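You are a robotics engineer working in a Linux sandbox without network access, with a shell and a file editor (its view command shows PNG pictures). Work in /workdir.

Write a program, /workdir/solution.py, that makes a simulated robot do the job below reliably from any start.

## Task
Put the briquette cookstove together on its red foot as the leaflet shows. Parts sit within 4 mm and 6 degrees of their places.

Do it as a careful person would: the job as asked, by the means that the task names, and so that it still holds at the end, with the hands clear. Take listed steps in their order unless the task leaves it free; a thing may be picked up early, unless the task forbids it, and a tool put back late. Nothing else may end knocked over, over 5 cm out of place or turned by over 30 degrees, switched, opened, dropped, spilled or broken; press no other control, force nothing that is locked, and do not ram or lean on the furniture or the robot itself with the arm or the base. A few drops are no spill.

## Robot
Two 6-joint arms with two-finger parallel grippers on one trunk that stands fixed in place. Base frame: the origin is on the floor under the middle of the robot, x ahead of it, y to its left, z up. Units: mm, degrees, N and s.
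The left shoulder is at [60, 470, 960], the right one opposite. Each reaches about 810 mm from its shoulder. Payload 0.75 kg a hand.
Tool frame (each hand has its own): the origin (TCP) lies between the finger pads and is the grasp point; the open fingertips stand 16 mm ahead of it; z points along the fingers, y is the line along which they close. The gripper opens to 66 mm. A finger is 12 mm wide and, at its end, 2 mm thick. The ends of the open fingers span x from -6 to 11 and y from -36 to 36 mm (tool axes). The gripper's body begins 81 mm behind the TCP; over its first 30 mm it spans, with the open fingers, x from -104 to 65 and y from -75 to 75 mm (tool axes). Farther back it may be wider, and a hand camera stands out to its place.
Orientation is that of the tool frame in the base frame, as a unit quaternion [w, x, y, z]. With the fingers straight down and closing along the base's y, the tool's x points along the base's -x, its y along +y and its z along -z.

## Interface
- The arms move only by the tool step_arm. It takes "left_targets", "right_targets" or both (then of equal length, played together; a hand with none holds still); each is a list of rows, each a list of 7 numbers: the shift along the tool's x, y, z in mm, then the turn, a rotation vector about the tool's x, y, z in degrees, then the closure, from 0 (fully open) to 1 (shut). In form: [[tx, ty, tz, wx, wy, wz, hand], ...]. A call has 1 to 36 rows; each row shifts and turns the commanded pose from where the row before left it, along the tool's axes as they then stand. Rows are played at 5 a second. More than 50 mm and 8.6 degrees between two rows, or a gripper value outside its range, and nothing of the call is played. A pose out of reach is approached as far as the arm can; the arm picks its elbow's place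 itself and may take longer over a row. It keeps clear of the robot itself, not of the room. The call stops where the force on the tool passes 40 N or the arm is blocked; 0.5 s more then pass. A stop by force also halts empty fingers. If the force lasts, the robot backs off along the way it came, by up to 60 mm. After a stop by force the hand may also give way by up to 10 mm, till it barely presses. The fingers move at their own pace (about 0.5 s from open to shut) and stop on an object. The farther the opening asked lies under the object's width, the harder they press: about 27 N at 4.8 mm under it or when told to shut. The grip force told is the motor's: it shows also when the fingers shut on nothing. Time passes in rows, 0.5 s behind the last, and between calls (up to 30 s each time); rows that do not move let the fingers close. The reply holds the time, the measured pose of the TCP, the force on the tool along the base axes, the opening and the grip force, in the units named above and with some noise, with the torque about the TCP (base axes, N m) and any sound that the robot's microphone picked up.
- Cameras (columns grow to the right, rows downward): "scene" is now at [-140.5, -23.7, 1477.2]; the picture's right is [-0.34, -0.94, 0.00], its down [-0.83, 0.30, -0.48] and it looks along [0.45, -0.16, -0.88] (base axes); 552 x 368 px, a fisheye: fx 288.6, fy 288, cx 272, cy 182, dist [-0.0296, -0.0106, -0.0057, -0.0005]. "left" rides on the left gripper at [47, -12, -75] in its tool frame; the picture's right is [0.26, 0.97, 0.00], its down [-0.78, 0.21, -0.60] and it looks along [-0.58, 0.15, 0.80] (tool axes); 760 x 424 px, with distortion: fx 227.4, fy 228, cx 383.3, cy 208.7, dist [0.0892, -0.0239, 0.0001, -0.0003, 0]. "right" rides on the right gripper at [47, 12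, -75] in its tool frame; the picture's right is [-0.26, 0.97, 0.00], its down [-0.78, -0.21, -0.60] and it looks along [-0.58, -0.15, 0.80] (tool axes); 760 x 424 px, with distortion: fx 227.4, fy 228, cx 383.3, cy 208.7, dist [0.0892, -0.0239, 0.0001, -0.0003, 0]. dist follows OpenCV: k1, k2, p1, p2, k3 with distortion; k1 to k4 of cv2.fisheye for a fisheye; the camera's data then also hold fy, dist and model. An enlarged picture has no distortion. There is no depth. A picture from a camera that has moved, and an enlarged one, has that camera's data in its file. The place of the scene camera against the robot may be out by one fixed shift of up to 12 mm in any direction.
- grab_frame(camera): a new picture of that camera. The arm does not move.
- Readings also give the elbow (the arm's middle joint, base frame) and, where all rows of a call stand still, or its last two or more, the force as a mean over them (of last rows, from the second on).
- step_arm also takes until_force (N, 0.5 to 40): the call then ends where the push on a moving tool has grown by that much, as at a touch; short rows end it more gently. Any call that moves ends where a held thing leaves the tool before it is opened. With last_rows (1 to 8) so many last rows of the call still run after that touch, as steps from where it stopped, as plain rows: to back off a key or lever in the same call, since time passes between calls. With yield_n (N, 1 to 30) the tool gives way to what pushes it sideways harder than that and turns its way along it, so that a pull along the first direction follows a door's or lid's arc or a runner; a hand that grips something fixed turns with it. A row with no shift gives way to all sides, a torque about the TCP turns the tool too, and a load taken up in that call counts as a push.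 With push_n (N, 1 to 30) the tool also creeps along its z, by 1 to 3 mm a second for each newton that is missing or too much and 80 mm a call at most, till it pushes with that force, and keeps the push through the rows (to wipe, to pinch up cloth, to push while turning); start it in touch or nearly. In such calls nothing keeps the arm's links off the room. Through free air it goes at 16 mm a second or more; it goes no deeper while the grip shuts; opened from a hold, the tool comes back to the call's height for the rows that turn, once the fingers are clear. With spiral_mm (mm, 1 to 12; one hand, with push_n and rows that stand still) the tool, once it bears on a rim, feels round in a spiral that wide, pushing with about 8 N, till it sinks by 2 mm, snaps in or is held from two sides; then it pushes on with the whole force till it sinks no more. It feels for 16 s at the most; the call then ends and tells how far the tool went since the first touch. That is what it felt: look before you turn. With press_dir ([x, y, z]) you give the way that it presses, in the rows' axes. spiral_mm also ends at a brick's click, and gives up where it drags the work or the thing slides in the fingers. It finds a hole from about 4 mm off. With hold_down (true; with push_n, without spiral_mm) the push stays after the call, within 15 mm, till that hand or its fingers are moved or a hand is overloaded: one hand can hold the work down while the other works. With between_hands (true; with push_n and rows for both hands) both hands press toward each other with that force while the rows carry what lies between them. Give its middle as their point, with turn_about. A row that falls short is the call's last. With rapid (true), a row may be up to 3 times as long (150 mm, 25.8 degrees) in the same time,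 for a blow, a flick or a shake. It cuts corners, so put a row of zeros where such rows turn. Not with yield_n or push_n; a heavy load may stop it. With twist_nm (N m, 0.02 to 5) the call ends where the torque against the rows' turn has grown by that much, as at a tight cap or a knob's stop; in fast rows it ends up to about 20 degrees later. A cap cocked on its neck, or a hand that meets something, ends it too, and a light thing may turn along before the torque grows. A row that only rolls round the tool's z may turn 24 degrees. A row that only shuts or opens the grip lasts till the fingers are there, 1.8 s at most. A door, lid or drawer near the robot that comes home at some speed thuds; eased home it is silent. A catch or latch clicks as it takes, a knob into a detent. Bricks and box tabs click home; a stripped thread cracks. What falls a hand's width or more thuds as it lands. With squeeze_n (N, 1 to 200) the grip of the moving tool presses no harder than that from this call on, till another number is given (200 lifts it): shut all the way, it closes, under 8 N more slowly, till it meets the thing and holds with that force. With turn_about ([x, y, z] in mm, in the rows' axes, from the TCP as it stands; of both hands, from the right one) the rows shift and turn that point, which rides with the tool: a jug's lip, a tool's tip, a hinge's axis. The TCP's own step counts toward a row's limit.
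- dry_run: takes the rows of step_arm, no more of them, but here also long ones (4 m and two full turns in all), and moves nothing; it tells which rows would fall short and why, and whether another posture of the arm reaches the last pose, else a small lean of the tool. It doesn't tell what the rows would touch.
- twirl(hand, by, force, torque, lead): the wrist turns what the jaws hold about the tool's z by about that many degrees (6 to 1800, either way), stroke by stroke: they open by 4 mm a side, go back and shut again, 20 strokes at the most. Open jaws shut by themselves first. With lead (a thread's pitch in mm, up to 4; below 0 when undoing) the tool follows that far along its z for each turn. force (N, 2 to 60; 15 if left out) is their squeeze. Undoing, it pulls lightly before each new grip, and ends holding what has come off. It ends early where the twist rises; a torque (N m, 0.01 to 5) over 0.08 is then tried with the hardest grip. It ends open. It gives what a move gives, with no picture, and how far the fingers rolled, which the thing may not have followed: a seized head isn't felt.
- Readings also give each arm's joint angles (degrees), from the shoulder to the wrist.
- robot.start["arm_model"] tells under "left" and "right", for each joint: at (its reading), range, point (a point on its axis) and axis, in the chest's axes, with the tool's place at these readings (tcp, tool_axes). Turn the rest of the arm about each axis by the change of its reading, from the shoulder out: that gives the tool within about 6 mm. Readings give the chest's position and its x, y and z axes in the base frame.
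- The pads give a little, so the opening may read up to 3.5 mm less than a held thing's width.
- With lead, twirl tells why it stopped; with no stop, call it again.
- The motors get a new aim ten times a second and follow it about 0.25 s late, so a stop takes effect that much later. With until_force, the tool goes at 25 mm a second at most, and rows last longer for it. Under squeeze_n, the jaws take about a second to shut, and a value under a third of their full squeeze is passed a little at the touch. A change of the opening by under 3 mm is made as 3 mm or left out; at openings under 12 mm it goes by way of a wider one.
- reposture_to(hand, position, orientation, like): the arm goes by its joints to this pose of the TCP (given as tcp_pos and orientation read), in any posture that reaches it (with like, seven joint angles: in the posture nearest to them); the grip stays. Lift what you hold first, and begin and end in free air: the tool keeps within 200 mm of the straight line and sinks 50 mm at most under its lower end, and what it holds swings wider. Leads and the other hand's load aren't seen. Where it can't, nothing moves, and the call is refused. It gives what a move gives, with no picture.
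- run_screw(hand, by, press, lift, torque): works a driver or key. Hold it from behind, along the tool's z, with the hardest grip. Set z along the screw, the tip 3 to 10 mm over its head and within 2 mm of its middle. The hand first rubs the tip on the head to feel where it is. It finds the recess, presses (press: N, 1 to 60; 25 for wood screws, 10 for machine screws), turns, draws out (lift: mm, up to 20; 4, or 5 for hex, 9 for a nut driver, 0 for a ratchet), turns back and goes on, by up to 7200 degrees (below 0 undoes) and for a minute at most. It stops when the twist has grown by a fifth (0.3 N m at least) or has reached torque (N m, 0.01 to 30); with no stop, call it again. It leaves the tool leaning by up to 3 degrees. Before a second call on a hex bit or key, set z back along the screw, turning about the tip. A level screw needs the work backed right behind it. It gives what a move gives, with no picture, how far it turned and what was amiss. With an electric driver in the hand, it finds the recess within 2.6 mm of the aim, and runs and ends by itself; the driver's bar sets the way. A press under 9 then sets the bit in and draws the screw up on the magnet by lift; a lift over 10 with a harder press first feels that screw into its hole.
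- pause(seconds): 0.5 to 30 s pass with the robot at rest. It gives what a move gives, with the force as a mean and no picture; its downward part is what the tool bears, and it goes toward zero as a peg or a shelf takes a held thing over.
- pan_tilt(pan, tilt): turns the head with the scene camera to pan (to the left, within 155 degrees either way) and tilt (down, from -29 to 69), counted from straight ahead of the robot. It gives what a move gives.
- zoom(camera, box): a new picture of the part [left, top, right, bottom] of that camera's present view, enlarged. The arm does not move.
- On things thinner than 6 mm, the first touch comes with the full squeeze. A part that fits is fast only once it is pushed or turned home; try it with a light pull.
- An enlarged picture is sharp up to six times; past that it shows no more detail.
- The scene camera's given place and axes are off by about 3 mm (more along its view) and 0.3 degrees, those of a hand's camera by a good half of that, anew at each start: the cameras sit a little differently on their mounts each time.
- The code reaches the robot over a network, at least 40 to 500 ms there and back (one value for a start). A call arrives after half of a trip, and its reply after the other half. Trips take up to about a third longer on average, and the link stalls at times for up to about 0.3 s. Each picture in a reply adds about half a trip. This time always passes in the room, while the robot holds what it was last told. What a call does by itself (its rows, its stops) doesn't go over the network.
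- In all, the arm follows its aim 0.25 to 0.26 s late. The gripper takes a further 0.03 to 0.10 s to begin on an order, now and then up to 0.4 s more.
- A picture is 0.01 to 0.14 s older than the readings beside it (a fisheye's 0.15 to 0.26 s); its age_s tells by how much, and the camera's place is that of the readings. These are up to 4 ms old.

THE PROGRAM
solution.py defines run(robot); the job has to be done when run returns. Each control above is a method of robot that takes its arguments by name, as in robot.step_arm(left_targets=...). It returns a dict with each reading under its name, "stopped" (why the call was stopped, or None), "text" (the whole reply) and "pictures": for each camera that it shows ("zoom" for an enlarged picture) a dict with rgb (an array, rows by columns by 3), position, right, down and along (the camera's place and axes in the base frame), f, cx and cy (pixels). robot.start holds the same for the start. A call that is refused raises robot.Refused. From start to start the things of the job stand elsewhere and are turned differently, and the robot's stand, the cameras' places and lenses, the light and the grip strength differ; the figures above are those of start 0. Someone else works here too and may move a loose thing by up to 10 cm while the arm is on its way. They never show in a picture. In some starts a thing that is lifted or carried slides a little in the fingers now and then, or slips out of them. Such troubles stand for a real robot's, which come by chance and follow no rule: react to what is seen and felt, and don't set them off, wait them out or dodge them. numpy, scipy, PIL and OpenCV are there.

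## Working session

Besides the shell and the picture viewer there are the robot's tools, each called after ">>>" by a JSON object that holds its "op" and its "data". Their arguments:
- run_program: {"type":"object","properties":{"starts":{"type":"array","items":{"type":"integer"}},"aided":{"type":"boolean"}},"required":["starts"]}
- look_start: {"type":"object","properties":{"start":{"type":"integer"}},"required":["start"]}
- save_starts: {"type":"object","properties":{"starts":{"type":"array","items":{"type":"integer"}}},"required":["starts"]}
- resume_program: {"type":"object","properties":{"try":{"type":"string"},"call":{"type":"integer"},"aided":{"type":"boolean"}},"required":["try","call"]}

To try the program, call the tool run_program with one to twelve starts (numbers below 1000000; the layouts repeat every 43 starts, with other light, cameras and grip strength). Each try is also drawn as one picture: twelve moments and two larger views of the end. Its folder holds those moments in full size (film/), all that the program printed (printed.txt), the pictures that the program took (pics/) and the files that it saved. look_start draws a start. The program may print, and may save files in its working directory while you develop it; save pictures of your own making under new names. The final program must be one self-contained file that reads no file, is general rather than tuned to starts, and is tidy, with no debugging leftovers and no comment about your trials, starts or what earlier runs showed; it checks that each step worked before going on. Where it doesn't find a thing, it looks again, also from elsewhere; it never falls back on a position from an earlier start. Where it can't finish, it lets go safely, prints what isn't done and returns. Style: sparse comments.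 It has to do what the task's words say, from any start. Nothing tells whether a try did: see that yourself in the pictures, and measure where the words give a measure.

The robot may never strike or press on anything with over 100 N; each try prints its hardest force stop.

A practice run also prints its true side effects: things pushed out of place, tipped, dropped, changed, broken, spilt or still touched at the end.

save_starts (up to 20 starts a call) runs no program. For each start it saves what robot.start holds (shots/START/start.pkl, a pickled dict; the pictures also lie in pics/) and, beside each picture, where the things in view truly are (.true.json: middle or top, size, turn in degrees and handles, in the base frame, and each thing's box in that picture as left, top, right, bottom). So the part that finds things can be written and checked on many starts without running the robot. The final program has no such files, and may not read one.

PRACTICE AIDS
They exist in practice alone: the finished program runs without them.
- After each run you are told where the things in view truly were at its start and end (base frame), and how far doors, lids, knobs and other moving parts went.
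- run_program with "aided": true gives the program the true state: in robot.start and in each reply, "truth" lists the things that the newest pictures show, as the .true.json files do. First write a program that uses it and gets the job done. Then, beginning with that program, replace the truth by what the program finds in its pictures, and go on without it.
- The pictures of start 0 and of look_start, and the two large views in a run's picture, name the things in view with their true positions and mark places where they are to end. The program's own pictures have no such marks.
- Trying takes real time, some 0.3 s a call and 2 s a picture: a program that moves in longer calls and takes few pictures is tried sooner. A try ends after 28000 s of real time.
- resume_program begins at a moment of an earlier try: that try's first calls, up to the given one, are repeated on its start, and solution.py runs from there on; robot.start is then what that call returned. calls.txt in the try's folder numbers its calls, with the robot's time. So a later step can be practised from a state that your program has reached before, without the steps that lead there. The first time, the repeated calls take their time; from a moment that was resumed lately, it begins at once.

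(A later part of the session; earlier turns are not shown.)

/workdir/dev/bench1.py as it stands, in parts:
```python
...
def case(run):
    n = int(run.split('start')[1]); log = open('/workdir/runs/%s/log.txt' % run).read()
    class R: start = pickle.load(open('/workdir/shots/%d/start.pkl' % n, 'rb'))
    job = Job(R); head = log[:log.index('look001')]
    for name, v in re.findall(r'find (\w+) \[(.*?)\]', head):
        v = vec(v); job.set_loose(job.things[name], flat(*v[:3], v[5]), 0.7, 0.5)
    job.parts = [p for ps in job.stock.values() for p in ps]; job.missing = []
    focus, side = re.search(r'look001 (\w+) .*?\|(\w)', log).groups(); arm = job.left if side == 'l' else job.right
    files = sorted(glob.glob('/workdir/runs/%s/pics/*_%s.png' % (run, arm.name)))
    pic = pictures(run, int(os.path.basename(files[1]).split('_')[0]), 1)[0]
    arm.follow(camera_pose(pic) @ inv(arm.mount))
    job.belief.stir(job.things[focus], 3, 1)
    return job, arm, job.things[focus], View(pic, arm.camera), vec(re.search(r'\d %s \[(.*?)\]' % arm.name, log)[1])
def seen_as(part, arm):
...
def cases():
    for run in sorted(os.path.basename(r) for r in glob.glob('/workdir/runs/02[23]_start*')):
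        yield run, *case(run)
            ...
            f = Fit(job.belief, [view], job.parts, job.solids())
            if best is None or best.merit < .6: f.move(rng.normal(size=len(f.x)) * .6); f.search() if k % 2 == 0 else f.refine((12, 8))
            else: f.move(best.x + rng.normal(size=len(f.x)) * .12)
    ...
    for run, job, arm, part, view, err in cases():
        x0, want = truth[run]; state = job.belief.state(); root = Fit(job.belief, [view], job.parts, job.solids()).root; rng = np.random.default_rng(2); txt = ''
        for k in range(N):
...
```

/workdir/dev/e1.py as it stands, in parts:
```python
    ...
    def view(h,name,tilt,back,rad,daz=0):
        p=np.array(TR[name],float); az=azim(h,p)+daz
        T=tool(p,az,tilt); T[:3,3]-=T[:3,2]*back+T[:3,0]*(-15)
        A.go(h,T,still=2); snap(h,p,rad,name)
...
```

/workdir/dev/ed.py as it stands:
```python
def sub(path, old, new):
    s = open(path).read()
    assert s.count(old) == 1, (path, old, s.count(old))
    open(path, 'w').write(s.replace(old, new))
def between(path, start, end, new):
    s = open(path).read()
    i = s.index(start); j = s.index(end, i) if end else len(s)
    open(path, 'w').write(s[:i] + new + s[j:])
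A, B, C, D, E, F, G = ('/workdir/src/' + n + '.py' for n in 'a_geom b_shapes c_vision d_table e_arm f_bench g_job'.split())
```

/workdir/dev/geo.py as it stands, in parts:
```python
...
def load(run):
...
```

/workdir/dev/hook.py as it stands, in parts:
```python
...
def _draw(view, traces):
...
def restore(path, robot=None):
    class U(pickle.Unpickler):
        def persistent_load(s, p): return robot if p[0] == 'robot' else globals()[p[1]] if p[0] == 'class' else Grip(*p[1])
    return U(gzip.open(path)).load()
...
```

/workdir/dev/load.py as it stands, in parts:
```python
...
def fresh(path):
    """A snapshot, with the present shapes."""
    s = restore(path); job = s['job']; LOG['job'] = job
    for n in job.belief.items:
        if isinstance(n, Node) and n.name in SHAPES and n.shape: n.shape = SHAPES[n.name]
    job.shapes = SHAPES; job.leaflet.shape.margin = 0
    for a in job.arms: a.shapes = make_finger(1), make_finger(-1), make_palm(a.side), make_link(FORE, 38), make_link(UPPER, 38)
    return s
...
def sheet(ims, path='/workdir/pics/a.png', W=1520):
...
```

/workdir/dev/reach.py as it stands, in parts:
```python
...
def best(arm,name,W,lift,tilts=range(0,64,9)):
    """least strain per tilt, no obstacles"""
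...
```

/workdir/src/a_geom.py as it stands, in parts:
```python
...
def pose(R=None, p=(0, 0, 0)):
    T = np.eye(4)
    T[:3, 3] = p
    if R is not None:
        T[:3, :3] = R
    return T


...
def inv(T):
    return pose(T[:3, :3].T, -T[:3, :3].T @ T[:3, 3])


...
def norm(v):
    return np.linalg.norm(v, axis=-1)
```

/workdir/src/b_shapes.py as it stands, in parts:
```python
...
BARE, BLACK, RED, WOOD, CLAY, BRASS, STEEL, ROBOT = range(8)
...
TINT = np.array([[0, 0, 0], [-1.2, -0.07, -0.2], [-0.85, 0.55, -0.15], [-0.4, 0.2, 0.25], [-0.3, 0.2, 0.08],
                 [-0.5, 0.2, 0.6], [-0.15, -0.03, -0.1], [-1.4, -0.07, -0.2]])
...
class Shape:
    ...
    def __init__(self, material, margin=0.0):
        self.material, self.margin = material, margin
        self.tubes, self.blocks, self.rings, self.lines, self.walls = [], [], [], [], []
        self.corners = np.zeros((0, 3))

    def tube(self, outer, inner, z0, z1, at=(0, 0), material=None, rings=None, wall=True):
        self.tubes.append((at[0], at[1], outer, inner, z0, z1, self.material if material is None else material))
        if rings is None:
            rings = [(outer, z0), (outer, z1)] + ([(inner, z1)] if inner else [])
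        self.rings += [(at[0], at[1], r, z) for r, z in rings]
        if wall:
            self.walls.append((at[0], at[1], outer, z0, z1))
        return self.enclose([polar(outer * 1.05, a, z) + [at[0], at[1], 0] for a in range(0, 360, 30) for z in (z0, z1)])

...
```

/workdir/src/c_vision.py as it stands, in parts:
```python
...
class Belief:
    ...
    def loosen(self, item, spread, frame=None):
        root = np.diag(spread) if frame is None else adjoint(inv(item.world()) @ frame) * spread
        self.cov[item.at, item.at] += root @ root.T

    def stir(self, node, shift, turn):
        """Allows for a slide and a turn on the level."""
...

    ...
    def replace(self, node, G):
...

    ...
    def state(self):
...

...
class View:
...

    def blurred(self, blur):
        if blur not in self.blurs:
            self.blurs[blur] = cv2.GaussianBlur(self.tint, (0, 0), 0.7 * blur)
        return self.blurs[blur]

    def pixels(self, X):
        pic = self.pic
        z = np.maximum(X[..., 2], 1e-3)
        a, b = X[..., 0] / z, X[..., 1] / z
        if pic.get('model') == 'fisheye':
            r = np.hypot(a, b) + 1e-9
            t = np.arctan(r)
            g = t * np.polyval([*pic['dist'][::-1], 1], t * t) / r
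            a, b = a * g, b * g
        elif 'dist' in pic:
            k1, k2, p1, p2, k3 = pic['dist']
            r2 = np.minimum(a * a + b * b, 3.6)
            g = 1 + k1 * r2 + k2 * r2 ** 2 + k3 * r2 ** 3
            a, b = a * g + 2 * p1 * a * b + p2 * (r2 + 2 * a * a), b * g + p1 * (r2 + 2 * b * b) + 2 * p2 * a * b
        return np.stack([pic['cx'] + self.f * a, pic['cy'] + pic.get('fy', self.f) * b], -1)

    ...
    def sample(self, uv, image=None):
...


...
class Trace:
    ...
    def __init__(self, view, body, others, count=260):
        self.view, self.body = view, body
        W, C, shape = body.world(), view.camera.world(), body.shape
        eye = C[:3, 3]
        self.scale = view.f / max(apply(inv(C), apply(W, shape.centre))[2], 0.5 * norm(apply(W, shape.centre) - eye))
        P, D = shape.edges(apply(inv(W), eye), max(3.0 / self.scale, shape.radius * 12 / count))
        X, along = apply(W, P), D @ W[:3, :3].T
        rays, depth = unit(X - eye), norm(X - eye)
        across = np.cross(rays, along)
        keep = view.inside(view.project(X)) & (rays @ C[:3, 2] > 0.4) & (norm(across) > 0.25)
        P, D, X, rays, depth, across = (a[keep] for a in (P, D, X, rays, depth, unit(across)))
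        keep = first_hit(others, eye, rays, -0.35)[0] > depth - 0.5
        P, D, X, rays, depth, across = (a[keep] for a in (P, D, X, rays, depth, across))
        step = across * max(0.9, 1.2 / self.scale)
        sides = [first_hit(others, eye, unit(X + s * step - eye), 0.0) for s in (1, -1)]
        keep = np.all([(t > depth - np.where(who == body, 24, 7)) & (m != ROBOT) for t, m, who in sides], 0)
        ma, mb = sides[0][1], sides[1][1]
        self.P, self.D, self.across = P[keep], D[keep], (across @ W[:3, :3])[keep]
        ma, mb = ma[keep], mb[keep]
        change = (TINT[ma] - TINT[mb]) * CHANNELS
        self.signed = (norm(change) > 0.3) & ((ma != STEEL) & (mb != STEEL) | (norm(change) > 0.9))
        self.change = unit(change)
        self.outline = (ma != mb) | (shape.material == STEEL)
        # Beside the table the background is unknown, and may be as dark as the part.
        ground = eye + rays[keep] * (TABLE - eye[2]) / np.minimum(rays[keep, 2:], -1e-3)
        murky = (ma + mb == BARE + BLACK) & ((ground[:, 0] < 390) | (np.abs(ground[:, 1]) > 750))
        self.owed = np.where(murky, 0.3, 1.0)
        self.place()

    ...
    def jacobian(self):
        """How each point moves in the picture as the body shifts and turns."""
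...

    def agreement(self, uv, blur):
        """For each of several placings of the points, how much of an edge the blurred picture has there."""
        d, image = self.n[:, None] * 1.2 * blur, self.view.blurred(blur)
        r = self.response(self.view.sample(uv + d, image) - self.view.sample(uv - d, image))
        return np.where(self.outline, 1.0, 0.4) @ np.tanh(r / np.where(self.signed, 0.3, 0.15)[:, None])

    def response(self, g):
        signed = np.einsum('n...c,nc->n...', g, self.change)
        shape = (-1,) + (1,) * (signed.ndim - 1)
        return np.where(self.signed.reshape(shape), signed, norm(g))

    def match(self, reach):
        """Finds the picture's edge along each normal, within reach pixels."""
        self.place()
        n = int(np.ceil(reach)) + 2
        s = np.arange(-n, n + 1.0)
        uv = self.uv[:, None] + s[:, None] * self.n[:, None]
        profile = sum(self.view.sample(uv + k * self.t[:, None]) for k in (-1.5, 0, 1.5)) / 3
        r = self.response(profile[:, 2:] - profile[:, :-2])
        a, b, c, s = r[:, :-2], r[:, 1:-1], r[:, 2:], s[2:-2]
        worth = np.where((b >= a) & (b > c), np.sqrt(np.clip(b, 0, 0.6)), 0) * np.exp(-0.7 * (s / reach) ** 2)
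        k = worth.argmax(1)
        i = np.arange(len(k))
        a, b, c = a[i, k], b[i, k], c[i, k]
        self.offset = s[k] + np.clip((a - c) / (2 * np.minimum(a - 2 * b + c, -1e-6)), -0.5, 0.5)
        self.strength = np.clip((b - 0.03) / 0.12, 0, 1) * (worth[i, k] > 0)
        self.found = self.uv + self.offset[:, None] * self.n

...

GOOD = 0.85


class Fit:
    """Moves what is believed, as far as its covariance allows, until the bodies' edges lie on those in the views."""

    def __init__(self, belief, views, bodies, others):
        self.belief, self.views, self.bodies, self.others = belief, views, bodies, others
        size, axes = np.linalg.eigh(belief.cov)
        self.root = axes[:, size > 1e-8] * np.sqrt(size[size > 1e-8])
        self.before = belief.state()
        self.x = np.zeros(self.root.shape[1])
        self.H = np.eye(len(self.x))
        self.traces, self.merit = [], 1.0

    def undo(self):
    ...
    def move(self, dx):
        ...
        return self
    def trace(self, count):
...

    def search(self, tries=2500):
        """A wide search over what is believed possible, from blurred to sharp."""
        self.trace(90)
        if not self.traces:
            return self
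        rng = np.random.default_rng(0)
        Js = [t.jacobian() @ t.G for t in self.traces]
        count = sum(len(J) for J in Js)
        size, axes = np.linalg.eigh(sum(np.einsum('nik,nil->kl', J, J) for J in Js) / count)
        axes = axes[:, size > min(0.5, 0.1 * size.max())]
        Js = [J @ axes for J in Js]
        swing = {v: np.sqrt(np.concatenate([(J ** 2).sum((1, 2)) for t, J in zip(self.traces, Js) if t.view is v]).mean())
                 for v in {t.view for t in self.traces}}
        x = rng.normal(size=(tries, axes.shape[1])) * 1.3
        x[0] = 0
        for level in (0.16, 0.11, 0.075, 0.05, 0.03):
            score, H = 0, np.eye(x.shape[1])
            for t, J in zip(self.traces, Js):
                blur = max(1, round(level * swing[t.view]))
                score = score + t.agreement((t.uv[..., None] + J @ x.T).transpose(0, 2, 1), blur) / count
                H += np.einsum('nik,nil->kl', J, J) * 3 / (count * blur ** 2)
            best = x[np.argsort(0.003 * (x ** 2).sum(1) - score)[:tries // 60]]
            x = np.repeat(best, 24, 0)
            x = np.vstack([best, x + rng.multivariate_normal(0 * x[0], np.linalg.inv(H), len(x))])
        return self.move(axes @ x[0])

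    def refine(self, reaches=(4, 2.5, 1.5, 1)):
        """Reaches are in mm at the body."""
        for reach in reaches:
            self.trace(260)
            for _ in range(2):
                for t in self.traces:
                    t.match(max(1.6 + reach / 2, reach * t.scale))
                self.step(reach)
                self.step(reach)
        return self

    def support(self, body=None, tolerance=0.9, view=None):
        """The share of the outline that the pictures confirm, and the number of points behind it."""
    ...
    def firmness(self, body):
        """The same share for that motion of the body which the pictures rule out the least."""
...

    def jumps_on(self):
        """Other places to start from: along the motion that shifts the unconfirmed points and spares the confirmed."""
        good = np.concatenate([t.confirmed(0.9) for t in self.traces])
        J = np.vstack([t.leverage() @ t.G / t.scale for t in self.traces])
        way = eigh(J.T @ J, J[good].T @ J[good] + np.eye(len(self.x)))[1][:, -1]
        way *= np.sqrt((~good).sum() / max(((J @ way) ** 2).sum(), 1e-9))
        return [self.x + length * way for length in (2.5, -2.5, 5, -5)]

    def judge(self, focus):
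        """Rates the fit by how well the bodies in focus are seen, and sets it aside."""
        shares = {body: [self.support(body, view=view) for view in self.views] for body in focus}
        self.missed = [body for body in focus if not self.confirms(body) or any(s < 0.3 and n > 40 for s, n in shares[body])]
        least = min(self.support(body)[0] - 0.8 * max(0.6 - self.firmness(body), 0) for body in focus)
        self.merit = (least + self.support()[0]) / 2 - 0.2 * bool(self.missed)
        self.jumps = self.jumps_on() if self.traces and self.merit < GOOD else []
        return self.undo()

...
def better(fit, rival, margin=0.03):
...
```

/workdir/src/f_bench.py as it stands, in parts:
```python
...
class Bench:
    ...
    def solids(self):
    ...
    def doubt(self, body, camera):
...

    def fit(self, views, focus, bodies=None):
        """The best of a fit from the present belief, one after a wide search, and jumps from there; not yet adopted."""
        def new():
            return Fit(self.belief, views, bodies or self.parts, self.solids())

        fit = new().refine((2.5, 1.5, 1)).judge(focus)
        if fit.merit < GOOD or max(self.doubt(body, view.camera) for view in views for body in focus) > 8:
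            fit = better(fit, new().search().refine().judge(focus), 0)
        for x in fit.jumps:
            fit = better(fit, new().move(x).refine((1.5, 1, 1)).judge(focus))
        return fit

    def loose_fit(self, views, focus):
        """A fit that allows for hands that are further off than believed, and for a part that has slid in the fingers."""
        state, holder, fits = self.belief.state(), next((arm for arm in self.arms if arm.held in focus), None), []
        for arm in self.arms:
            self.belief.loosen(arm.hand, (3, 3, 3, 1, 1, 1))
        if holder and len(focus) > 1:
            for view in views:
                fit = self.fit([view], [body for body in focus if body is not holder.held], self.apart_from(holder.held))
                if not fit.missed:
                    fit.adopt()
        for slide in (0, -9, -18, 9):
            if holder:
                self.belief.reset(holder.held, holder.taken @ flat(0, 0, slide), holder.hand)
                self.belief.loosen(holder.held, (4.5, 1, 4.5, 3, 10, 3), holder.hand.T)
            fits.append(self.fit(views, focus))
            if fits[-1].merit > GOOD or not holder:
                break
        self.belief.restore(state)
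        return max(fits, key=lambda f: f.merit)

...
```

```bash
cd /workdir && python - <<'E'
s=open('dev/bench1.py').read()
s=s.replace("    job.belief.stir(job.things[focus], 3, 1)\n","    job.belief.stir(job.things[focus], 3, 1); job.belief.loosen(arm.hand, (7, 7, 0, 0, 0, 0), pose(p=arm.hand.T[:3, 3]))\n")
s=s.replace("if best is None or best.merit < .6: f.move(rng.normal(size=len(f.x)) * .6); f.search() if k % 2 == 0 else f.refine((12, 8))","if best is None or best.merit < .6: f.move(rng.normal(size=len(f.x)) * .6); f.search() if k % 2 == 0 else f.refine((12, 8))")
s=s.replace("for r in glob.glob('/workdir/runs/02[23]_start*')):","for r in glob.glob('/workdir/runs/02[23]_start*') if r[-11:] not in ('023_start17','023_start21','023_start27','022_start25','022_start26')):")
open('dev/bench1.py','w').write(s)
E
export OMP_NUM_THREADS=1 OPENBLAS_NUM_THREADS=1; time python dev/bench1.py truth 2>&1 | cut -c1-100 | awk '$4<0.86'; time python dev/bench1.py 8 | cut -c1-170
```

```text
022_start13 cup 39 0.77 x2 6.1 [-0.6 -0.4 -0.2  3.5  1.6 -1.8  5.4  0.2  0.8] [-30.1  52.1   0. ]
022_start22 foot 39 0.84 x2 12.1 [-1.  -0.2 -0.1 -0.6  3.8  0.9  9.2  1.8  0.7] [-30.1  52.1   0. ]
022_start24 cup 39 0.74 x2 8.9 [-0.1 -0.4 -0.2 -2.   1.   2.7  5.1 -1.   0.8] [ 0.3 -0.  -0.3 -1.8  
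022_start8 foot 39 0.83 x2 7.9 [-1.4 -0.5 -0.2  4.8  1.5  0.   1.7 -3.1  1. ] [60.2  0.   0. ]
023_start0 cup 39 0.85 x2 8.3 [-0.5 -0.2 -0.1 -1.2 -0.9 -0.8  2.8 -0.4  0.3] [-0.2 -0.1  0.2 -1.2 -1
023_start2 cup 39 0.85 x2 3.1 [ 0.1 -0.1 -0.1 -0.1  0.2  1.3  1.1  2.4  0.1] [-30.1  52.1   0. ]
023_start4 liner 39 0.71 x2 24.3 [ 1.9 -0.5 -0.2 -4.4 -1.8 -5.1 -6.1  3.4  0.6] [ 1.1 -0.1 -0.2 -3.9
022_start13 cup  . . 3/0.61 . . . . .
022_start17 foot  . . . . . . .
022_start20 grate  . . . . !8/0.48 . . .
022_start21 foot  . . . 2/0.10 . . . .
022_start22 foot  . . . . . . . .
022_start23 cup  3/0.62 . . . 3/0.37 3/0.60 3/0.59 3/0.62
022_start24 cup  3/0.32 . . . . 3/0.32 3/0.36 .
022_start27 foot  . . . . . . . .
022_start3 foot  . . . . . . . .
022_start8 foot  . . 12/-0.24 . . . . .
023_start0 cup  . . 3/0.60 . . . 3/0.62 3/0.57
023_start1 cup  54/-0.06 73/0.09 75/-0.03 35/0.20 80/-0.03 !16/0.63 . 35/0.08
023_start2 cup  . . 3/0.68 . . . 3/0.66 3/0.64
023_start28 foot  . . . . . . .
023_start29 foot  . . . . . . . .
023_start4 liner  . . . . . . . .
023_start5 jacket  . 3/0.62 4/0.28 5/0.72 2/0.76 . 4/0.33 .
023_start6 cup  4/0.65 . 3/0.71 . 3/0.69 . 3/0.36 .
023_start7 cup  6/0.64 . 3/0.61 3/0.68 4/0.71 7/0.64 4/0.60 .
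good, near, lost [110.  31.   9.] 0.9 s each
real	1m53.642s
user	1m51.027s
sys	0m0.420s

real	2m19.984s
user	2m14.741s
sys	0m1.599s
```

```bash
cd /workdir && cat > /tmp/e5.py <<'E'
exec(open('/workdir/dev/ed.py').read())
between(C, "    def blurred(self", "    def pixels(self", '''    def blurred(self, blur):
        """The colours, and the way that the edges run (as doubled angles), both spread by so many pixels."""
        if blur not in self.blurs:
            g = cv2.Sobel(self.tint, -1, 1, 0) / 4 + 1j * cv2.Sobel(self.tint, -1, 0, 1) / 4
            size = norm(g) + 1e-6
            ways = (g * g).sum(2) * np.tanh(size / 0.15) / size ** 2
            self.blurs[blur] = [cv2.GaussianBlur(image, (0, 0), 0.7 * blur) for image in (self.tint, np.dstack([ways.real, ways.imag]))]
        return self.blurs[blur]

''')
between(C, "    def agreement(self", "    def match(self", '''    def agreement(self, uv, blur):
        """For each of several placings of the points, how much of an edge the blurred picture has there."""
        tint, ways = self.view.blurred(blur)
        d, (x, y) = self.n[:, None] * 1.2 * blur, self.n.T
        signed = np.einsum('nkc,nc->nk', self.view.sample(uv + d, tint) - self.view.sample(uv - d, tint), self.change) / 0.3
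        either = np.einsum('nkc,cn->nk', self.view.sample(uv, ways), [x * x - y * y, 2 * x * y]) * (GAIN[0] + GAIN[1] * blur)
        return np.where(self.outline, 1.0, 0.4) @ np.tanh(np.where(self.signed[:, None], signed, either))

''')
sub(C, """        r = self.response(profile[:, 2:] - profile[:, :-2])
""", """        g = profile[:, 2:] - profile[:, :-2]
        r = np.where(self.signed[:, None], np.einsum('nkc,nc->nk', g, self.change), norm(g))
""")
sub(C, "GOOD = 0.85\n", "GOOD = 0.85\nGAIN = 0.5, 0.6\n")
between(C, "        x = rng.normal(size=(tries", "    def refine(self", '''        x = rng.normal(size=(tries, axes.shape[1])) * 1.3
        x[0] = 0
        for level in LEVELS:
            score, H = 0, np.eye(x.shape[1])
            for t, J in zip(self.traces, Js):
                blur = max(1, round(level * swing[t.view]))
                score = score + t.agreement((t.uv[..., None] + J @ x.T).transpose(0, 2, 1), blur) / count
                H += np.einsum('nik,nil->kl', J, J) * 3 / (count * blur ** 2)
            x, best = x[np.argsort(0.003 * (x ** 2).sum(1) - score)], []
            while len(x) and len(best) < tries // 60:
                best.append(x[0])
                x = x[((x - x[0]) @ H * (x - x[0])).sum(1) > APART]
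            x = np.repeat(best, 24, 0)
            x = np.vstack([best, x + rng.multivariate_normal(0 * x[0], np.linalg.inv(H), len(x))])
        self.rivals = [self.x + axes @ x for x in best[1:RIVALS]]
        return self.move(axes @ best[0])

''')
sub(C, "GAIN = 0.5, 0.6\n", "GAIN = 0.5, 0.6\nLEVELS = (0.16, 0.11, 0.075, 0.05, 0.03)\nAPART, RIVALS = 3, 5\n")
sub(C, "        self.traces, self.merit = [], 1.0\n", "        self.traces, self.rivals, self.merit = [], [], 1.0\n")
sub(F, """            fit = better(fit, new().search().refine().judge(focus), 0)
""", """            wide = new().search().refine(REACH).judge(focus)
            fit = better(fit, wide, 0)
            for x in wide.rivals:
                if fit.merit < GOOD:
                    fit = better(fit, new().move(x).refine(REACH).judge(focus))
""")
sub(C, "APART, RIVALS", "REACH = (4, 2.5, 1.5, 1)\nAPART, RIVALS")
E
python /tmp/e5.py; export OMP_NUM_THREADS=1 OPENBLAS_NUM_THREADS=1; (python dev/bench1.py 8 > /tmp/b1.txt 2>&1 &  python dev/bench1.py 8 "REACH=(2.5,1.5,1)" > /tmp/b2.txt 2>&1; wait); cut -c1-150 /tmp/b1.txt; grep "/\|good" /tmp/b2.txt
```

```text
022_start13 cup  . . 3/0.63 . . . . .
022_start17 foot  . . . . . . .
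022_start20 grate  . . . . . . . .
022_start21 foot  . . . . . . . .
022_start22 foot  . . . . . . . .
022_start23 cup  . . . . 7/0.65 . 3/0.64 .
022_start24 cup  . . . . . . . .
022_start27 foot  . . . . . . . .
022_start3 foot  . . . . . . . .
022_start8 foot  . . 11/-0.22 . . . . .
023_start0 cup  . . 3/0.57 . . . 3/0.64 .
023_start1 cup  . . 12/0.20 . . . . .
023_start2 cup  . . 3/0.66 . . . 3/0.66 3/0.62
023_start28 foot  . . . . . . .
023_start29 foot  . . . . . . . .
023_start4 liner  . . . . . . . .
023_start5 jacket  . . 15/0.02 . 2/0.77 . 4/0.32 .
023_start6 cup  . . . . . . . .
023_start7 cup  . . 3/0.61 . 6/0.59 . 3/0.61 .
good, near, lost [134.  13.   3.] 1.3 s each
022_start13 cup  . . 6/0.66 . . . 3/0.65 .
022_start17 foot  . . 6/0.03 . . . .
022_start21 foot  . . . 5/0.11 . . . .
022_start23 cup  . . . . 6/0.60 . 3/0.62 .
022_start24 cup  . . . 3/0.36 . . 3/0.29 .
022_start8 foot  . . 12/-0.24 . . . . .
023_start0 cup  . . 6/0.29 . . . 14/0.17 .
023_start1 cup  . . 9/0.14 . . . 6/0.64 .
023_start2 cup  . . 3/0.69 . . . 3/0.68 .
023_start5 jacket  . . 3/0.29 . 2/0.77 . 3/0.40 .
023_start6 cup  . . 3/0.64 . . . . .
023_start7 cup  . 3/0.48 3/0.53 . 3/0.47 . 3/0.57 .
good, near, lost [127.  20.   3.] 1.2 s each
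```

```bash
cd /workdir && grep -n "GAIN\|LEVELS\|APART\|RIVALS\|REACH" src/*.py | cut -c1-150; export OMP_NUM_THREADS=1 OPENBLAS_NUM_THREADS=1; (python dev/bench1.py 8 "LEVELS=(.16,.11,.075,.05,.03,.02)" > /tmp/b1.txt 2>&1 &  python dev/bench1.py 8 "APART=8;RIVALS=8" > /tmp/b2.txt 2>&1; wait); grep "/\|good" /tmp/b1.txt; grep "/\|good" /tmp/b2.txt
```

```text
src/c_vision.py:204:        either = np.einsum('nkc,cn->nk', self.view.sample(uv, ways), [x * x - y * y, 2 * x * y]) * (GAIN[0] + GAIN[1] * blur)
src/c_vision.py:255:GAIN = 0.5, 0.6
src/c_vision.py:256:LEVELS = (0.16, 0.11, 0.075, 0.05, 0.03)
src/c_vision.py:257:REACH = (4, 2.5, 1.5, 1)
src/c_vision.py:258:APART, RIVALS = 3, 5
src/c_vision.py:325:        for level in LEVELS:
src/c_vision.py:334:                x = x[((x - x[0]) @ H * (x - x[0])).sum(1) > APART]
src/c_vision.py:337:        self.rivals = [self.x + axes @ x for x in best[1:RIVALS]]
src/f_bench.py:130:            wide = new().search().refine(REACH).judge(focus)
src/f_bench.py:134:                    fit = better(fit, new().move(x).refine(REACH).judge(focus))
022_start13 cup  . . 3/0.62 . . . . .
022_start23 cup  . . . . 7/0.64 . . .
022_start8 foot  . . 10/-0.23 . . . . .
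023_start0 cup  . 3/0.62 3/0.63 . . . 3/0.61 .
023_start1 cup  . . 12/0.20 . . . 3/0.81 .
023_start2 cup  . . 3/0.65 . . . 3/0.67 3/0.64
023_start5 jacket  . . 5/0.72 . 5/0.53 . 2/0.65 .
023_start6 cup  . . 3/0.71 . . . . .
023_start7 cup  . . 5/0.63 . . . 3/0.59 .
good, near, lost [133.  15.   2.] 1.5 s each
022_start13 cup  . . 3/0.62 . . . . .
022_start17 foot  . . . . . . 5/0.60
022_start23 cup  . . . . 7/0.68 . . .
022_start24 cup  . . 4/0.37 . . . . .
022_start8 foot  . . 10/-0.22 . . . . .
023_start0 cup  . . 3/0.64 . . . 3/0.30 3/0.62
023_start1 cup  . . . . . . 2/0.91 .
023_start2 cup  . . . . . . 3/0.66 .
023_start6 cup  . . 3/0.70 3/0.69 3/0.71 . 3/0.71 .
023_start7 cup  . . . . . . 3/0.65 .
good, near, lost [135.  14.   1.] 1.9 s each
```

```bash
cd /workdir && cp src/c_vision.py /tmp/c_keep.py && cp src/f_bench.py /tmp/f_keep.py && cat > /tmp/e6.py <<'E'
exec(open('/workdir/dev/ed.py').read())
between(C, "    def search(self", "    def refine(self", '''    def search(self, tries=2500, within=np.inf):
        """A search from blurred to sharp over what is believed possible, or within so many mm. Notes the runners-up."""
        self.trace(90)
        if not self.traces:
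            return self
        rng = np.random.default_rng(0)
        Js = [t.jacobian() @ t.G for t in self.traces]
        count = sum(len(J) for J in Js)
        size, axes = np.linalg.eigh(sum(np.einsum('nik,nil->kl', J, J) / t.scale ** 2 for t, J in zip(self.traces, Js)) / count)
        axes = (axes / np.sqrt(1 + size / within ** 2))[:, size > min(0.1, 0.1 * size.max())]
        Js = [J @ axes for J in Js]
        swing = {v: np.sqrt(np.concatenate([(J ** 2).sum((1, 2)) for t, J in zip(self.traces, Js) if t.view is v]).mean())
                 for v in {t.view for t in self.traces}}
        x = rng.normal(size=(tries, axes.shape[1])) * 1.3
        x[0] = 0
        for level in LEVELS:
            score, H = 0, np.eye(x.shape[1])
            for t, J in zip(self.traces, Js):
                blur = max(1, round(level * swing[t.view]))
                score = score + t.agreement((t.uv[..., None] + J @ x.T).transpose(0, 2, 1), blur) / count
                H += np.einsum('nik,nil->kl', J, J) * 3 / (count * blur ** 2)
            x, best = x[np.argsort(0.003 * ((self.x + x @ axes.T) ** 2).sum(1) - score)], []
            while len(x) and len(best) < tries // 60:
                best.append(x[0])
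                x = x[((x - x[0]) @ H * (x - x[0])).sum(1) > APART]
            x = np.repeat(best, 24, 0)
            x = np.vstack([best, x + rng.multivariate_normal(0 * x[0], np.linalg.inv(H), len(x))])
        self.rivals = [self.x + axes @ x for x in best[1:RIVALS]]
        return self.move(axes @ best[0])

''')
sub(F, """        for x in fit.jumps:
            fit = better(fit, new().move(x).refine((1.5, 1, 1)).judge(focus))
""", """        if MODE & 1 and fit.merit < GOOD:
            fit = better(fit, new().move(fit.x).search(within=WITHIN).refine((1.5, 1, 1)).judge(focus))
        for x in fit.jumps * bool(MODE & 2):
            fit = better(fit, new().move(x).refine((1.5, 1, 1)).judge(focus))
""")
sub(C, "APART, RIVALS =", "MODE, WITHIN = 1, 2.5\nAPART, RIVALS =")
E
python /tmp/e6.py; export OMP_NUM_THREADS=1 OPENBLAS_NUM_THREADS=1; (python dev/bench1.py 8 "MODE=1" > /tmp/b1.txt 2>&1 &  python dev/bench1.py 8 "MODE=3" > /tmp/b2.txt 2>&1; wait); grep "/\|good\|Err" /tmp/b1.txt; grep "/\|good" /tmp/b2.txt
```

```text
023_start0 cup  . . 3/0.60 . . . . .
023_start4 liner  . . 8/0.10 . . . 11/0.03 .
023_start5 jacket  . . 4/0.71 . . . 2/0.77 .
good, near, lost [145.   3.   2.] 1.3 s each
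023_start0 cup  . . 3/0.60 . . . . .
good, near, lost [149.   1.   0.] 1.6 s each
```

```bash
cd /workdir && cat > /tmp/e7.py <<'E'
exec(open('/workdir/dev/ed.py').read())
sub(F, """        if MODE & 1 and fit.merit < GOOD:
            fit = better(fit, new().move(fit.x).search(within=WITHIN).refine((1.5, 1, 1)).judge(focus))
""", """        for within in WITHIN:
            if fit.merit < GOOD:
                fit = better(fit, new().move(fit.x).search(within=within).refine((within / 2, 1.5, 1) if within > 3 else (1.5, 1, 1)).judge(focus))
""")
sub(C, "MODE, WITHIN = 1, 2.5", "MODE, WITHIN = 1, (6, 2.5)")
E
python /tmp/e7.py; sed -i 's/rng = np.random.default_rng(2); txt/rng = np.random.default_rng(len(run) + ord(run[-1]) + ord(run[2]) * 50); txt/' dev/bench1.py; export OMP_NUM_THREADS=1 OPENBLAS_NUM_THREADS=1; (python dev/bench1.py 16 "MODE=1;RIVALS=3" > /tmp/b1.txt 2>&1 &  python dev/bench1.py 16 "MODE=3;WITHIN=(2.5,)" > /tmp/b2.txt 2>&1; wait); grep "/\|good\|Err" /tmp/b1.txt; grep "/\|good" /tmp/b2.txt
```

```text
022_start13 cup  . . . . . . . . . . . . 6/0.65 . . .
022_start23 cup  . . . . . . . . . . . . 93/-0.01 . . .
023_start1 cup  . 82/0.02 . . . . . . . . . . . . .
023_start4 liner  . . . 8/0.09 . 9/0.10 . 8/0.10 . . . . . 12/0.03 . .
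023_start5 jacket  . . . . . . . . 4/0.63 . . . . . . .
023_start6 cup  . . . . . . . . . . . . . . . 3/0.70
good, near, lost [290.   4.   5.] 1.1 s each
022_start17 foot  . . . . . . . . . . . . 3/0.61 .
022_start23 cup  . . . . . . . . . . . . 83/0.10 . . .
022_start8 foot  . . . . . . . 5/0.46 . . . . . . . .
023_start1 cup  . 73/-0.04 . . !16/0.70 . . . . . . . . . .
023_start5 jacket  . . . . 2/0.78 . . . . . . . . . . .
023_start6 cup  . . . . . . . . . 3/0.69 . . . . . 3/0.70
good, near, lost [291.   5.   3.] 1.5 s each
```

```bash
cd /workdir && cat > /tmp/e8.py <<'E'
exec(open('/workdir/dev/ed.py').read())
between(C, "    def jumps_on(self)", "    def judge(self", "")
sub(C, "        self.jumps = self.jumps_on() if self.traces and self.merit < GOOD else []\n", "")
between(C, "GOOD = 0.85\n", "class Fit:", "GOOD = 0.85\nDICE = np.random.default_rng(0)\n\n\n")
sub(C, "(GAIN[0] + GAIN[1] * blur)", "(0.5 + 0.6 * blur)")
sub(C, "in LEVELS:", "in (0.16, 0.11, 0.075, 0.05, 0.03):")
sub(C, "> APART]", "> 3]")
sub(C, "best[1:RIVALS]", "best[1:4]")
sub(C, "        rng = np.random.default_rng(0)\n", "")
sub(C, "x = rng.normal(", "x = DICE.normal(")
sub(C, "x + rng.multivariate_normal", "x + DICE.multivariate_normal")
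between(F, "    def fit(self, views, focus", "    def loose_fit(self", '''    def fit(self, views, focus, bodies=None):
        """The best of a fit from the present belief and fits after ever narrower searches; it is not yet adopted."""
        def new():
            return Fit(self.belief, views, bodies or self.parts, self.solids())

        fit = new().refine((2.5, 1.5, 1)).judge(focus)
        if fit.merit < GOOD or max(self.doubt(body, view.camera) for view in views for body in focus) > 8:
            wide = new().search().refine().judge(focus)
            fit = better(fit, wide, 0)
            for x in wide.rivals:
                if fit.merit < GOOD:
                    fit = better(fit, new().move(x).refine().judge(focus))
        for within in (6, 2.5):
            if fit.merit < GOOD:
                fit = better(fit, new().move(fit.x).search(within=within).refine((within / 2, 1.3, 1)).judge(focus))
        return fit

''')
sub(B, "        self.corners = np.zeros((0, 3))\n", "        self.corners, self.bore = np.zeros((0, 3)), 0\n")
sub(B, """        if rings is None:
            rings =""", """        self.bore = max(self.bore, inner * (not any(at)))
        if rings is None:
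            rings =""")
sub(C, """        self.signed = (norm(change) > 0.3) & ((ma != STEEL) & (mb != STEEL) | (norm(change) > 0.9))
""", """        shaded = (np.minimum(ma, mb) == BARE) & (norm(self.P[:, :2]) < shape.bore + 0.5)
        self.signed = (norm(change) > 0.3) & ((ma != STEEL) & (mb != STEEL) | (norm(change) > 0.9)) & ~shaded
""")
E
python /tmp/e8.py; cat > dev/w1.py <<'E'
exec(open('/workdir/dev/load.py').read())
note = lambda *a: None
Bench.fit = _fit
ims = []
for p in sorted(glob.glob('/workdir/runs/023_*/snap*weak.pkl')):
    if 'start1/' in p and '0024' not in p: continue
    s = fresh(p); job, views, focus = s['job'], s['views'], s['focus']; txt = ''
    for b in ((-0.3, -0.15, 0) if focus[0].name == 'liner' else (-0.3,)):
        TINT[CLAY, 0] = b
        f = job.fit(views, focus); txt += ' | m%.2f' % f.merit
        keep = job.belief.state(); job.belief.restore(f.after); txt += ' %.2f f%.2f' % (f.support(focus[0])[0], f.firmness(focus[0]))
        if b == -.3 and f.merit < .8 and f.merit > 0: ims.append(_draw(views[0], f.traces))
        job.belief.restore(keep)
    TINT[CLAY, 0] = -.3
    print(p[14:], [b.name for b in focus], txt)
sheet(ims[:6])
E
python dev/w1.py
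```

```text
023_start0/snap0021_weak.pkl ['cup']  | m0.88 0.90 f0.59
023_start0/snap0373_weak.pkl ['liner']  | m0.89 0.89 f0.71 | m0.96 0.96 f0.88 | m0.98 0.98 f0.95
023_start0/snap0377_weak.pkl ['liner']  | m0.88 0.88 f0.76 | m0.97 0.97 f0.91 | m0.98 0.98 f0.91
023_start0/snap0390_weak.pkl ['grate']  | m0.68 0.70 f0.41
023_start0/snap0401_weak.pkl ['liner', 'grate']  | m0.53 0.63 f0.16 | m0.52 0.62 f0.15 | m0.46 0.55 f0.09
023_start0/snap0411_weak.pkl ['liner', 'grate']  | m0.84 0.85 f0.58 | m0.48 0.56 f0.17 | m0.84 0.89 f0.68
023_start0/snap0423_weak.pkl ['liner', 'grate']  | m0.31 0.88 f0.74 | m0.31 0.87 f0.74 | m0.34 0.94 f0.85
023_start0/snap0436_weak.pkl ['liner', 'grate']  | m0.54 0.62 f0.21 | m0.54 0.62 f0.22 | m0.49 0.57 f0.18
023_start0/snap0457_weak.pkl ['jacket']  | m0.67 0.68 f0.53
023_start1/snap0024_weak.pkl ['cup']  | m0.92 0.92 f0.80
023_start17/snap0184_weak.pkl ['pillar']  | m0.59 0.64 f0.20
023_start17/snap0189_weak.pkl ['pillar', 'foot']  | m0.73 0.73 f0.42
023_start17/snap0193_weak.pkl ['pillar', 'foot']  | m0.73 0.71 f0.44
023_start17/snap0200_weak.pkl ['pillar', 'foot']  | m0.71 0.71 f0.37
023_start17/snap0403_weak.pkl ['jacket']  | m0.78 0.79 f0.57
023_start17/snap0442_weak.pkl ['ring']  | m-0.41 0.02 f0.02
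023_start2/snap0394_weak.pkl ['jacket']  | m0.79 0.82 f0.51
023_start21/snap0408_weak.pkl ['jacket', 'grate']  | m0.14 0.36 f0.03
023_start21/snap0415_weak.pkl ['jacket', 'grate']  | m0.09 0.31 f0.06
023_start21/snap0564_weak.pkl ['rest', 'ring']  | m0.64 0.63 f0.41
023_start27/snap0316_weak.pkl ['liner', 'grate']  | m0.14 0.39 f0.08 | m0.13 0.38 f0.08 | m0.14 0.40 f0.08
023_start27/snap0395_weak.pkl ['jacket', 'grate']  | m0.00 0.27 f0.03
023_start28/snap0410_weak.pkl ['jacket']  | m0.29 0.00 f1.00
023_start29/snap0324_weak.pkl ['liner']  | m0.79 0.79 f0.62 | m0.97 0.97 f0.92 | m1.00 1.00 f1.00
023_start29/snap0399_weak.pkl ['jacket', 'grate']  | m0.26 0.50 f0.14
023_start29/snap0419_weak.pkl ['jacket', 'grate']  | m0.49 0.55 f0.06
023_start29/snap0485_weak.pkl ['rest', 'ring']  | m0.73 0.76 f0.42
023_start4/snap0021_weak.pkl ['liner']  | m0.70 0.82 f0.38 | m0.84 0.90 f0.74 | m0.89 0.99 f0.93
023_start4/snap0024_weak.pkl ['liner']  | m0.78 0.83 f0.54 | m0.88 0.93 f0.85 | m0.91 0.97 f0.94
023_start4/snap0358_weak.pkl ['liner']  | m0.98 0.98 f0.94 | m1.00 1.00 f1.00 | m1.00 1.00 f1.00
023_start4/snap0370_weak.pkl ['liner', 'grate']  | m0.19 0.45 f0.11 | m0.19 0.45 f0.11 | m0.17 0.42 f0.09
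023_start4/snap0374_weak.pkl ['liner', 'grate']  | m0.25 0.54 f0.08 | m0.24 0.53 f0.07 | m0.20 0.48 f0.04
023_start4/snap0407_weak.pkl ['jacket']  | m0.76 0.74 f0.55
023_start5/snap0036_weak.pkl ['jacket']  | m0.85 0.84 f0.56
023_start5/snap0061_weak.pkl ['cup']  | m0.62 0.60 f0.45
023_start5/snap0426_weak.pkl ['jacket']  | m-0.23 0.09 f0.01
023_start5/snap0453_weak.pkl ['jacket']  | m0.60 0.59 f0.31
023_start5/snap0545_weak.pkl ['jacket']  | m0.26 0.00 f1.00
023_start6/snap0019_weak.pkl ['cup']  | m0.89 0.91 f0.57
023_start6/snap0125_weak.pkl ['foot']  | m0.74 0.70 f0.55
023_start6/snap0387_weak.pkl ['jacket']  | m0.78 0.81 f0.55
023_start7/snap0024_weak.pkl ['cup']  | m0.92 0.92 f0.72
023_start7/snap0038_weak.pkl ['foot']  | m0.80 0.77 f0.56
023_start7/snap0300_weak.pkl ['liner']  | m0.85 0.85 f0.73 | m1.00 1.00 f1.00 | m1.00 1.00 f1.00
023_start7/snap0303_weak.pkl ['liner']  | m0.80 0.80 f0.69 | m0.99 0.99 f0.98 | m1.00 1.00 f1.00
023_start7/snap0317_weak.pkl ['liner', 'grate']  | m0.18 0.45 f0.12 | m0.20 0.48 f0.12 | m0.14 0.42 f0.08
023_start7/snap0355_weak.pkl ['jacket']  | m0.31 0.49 f0.30
023_start7/snap0361_weak.pkl ['jacket', 'grate']  | m0.30 0.50 f0.24
```

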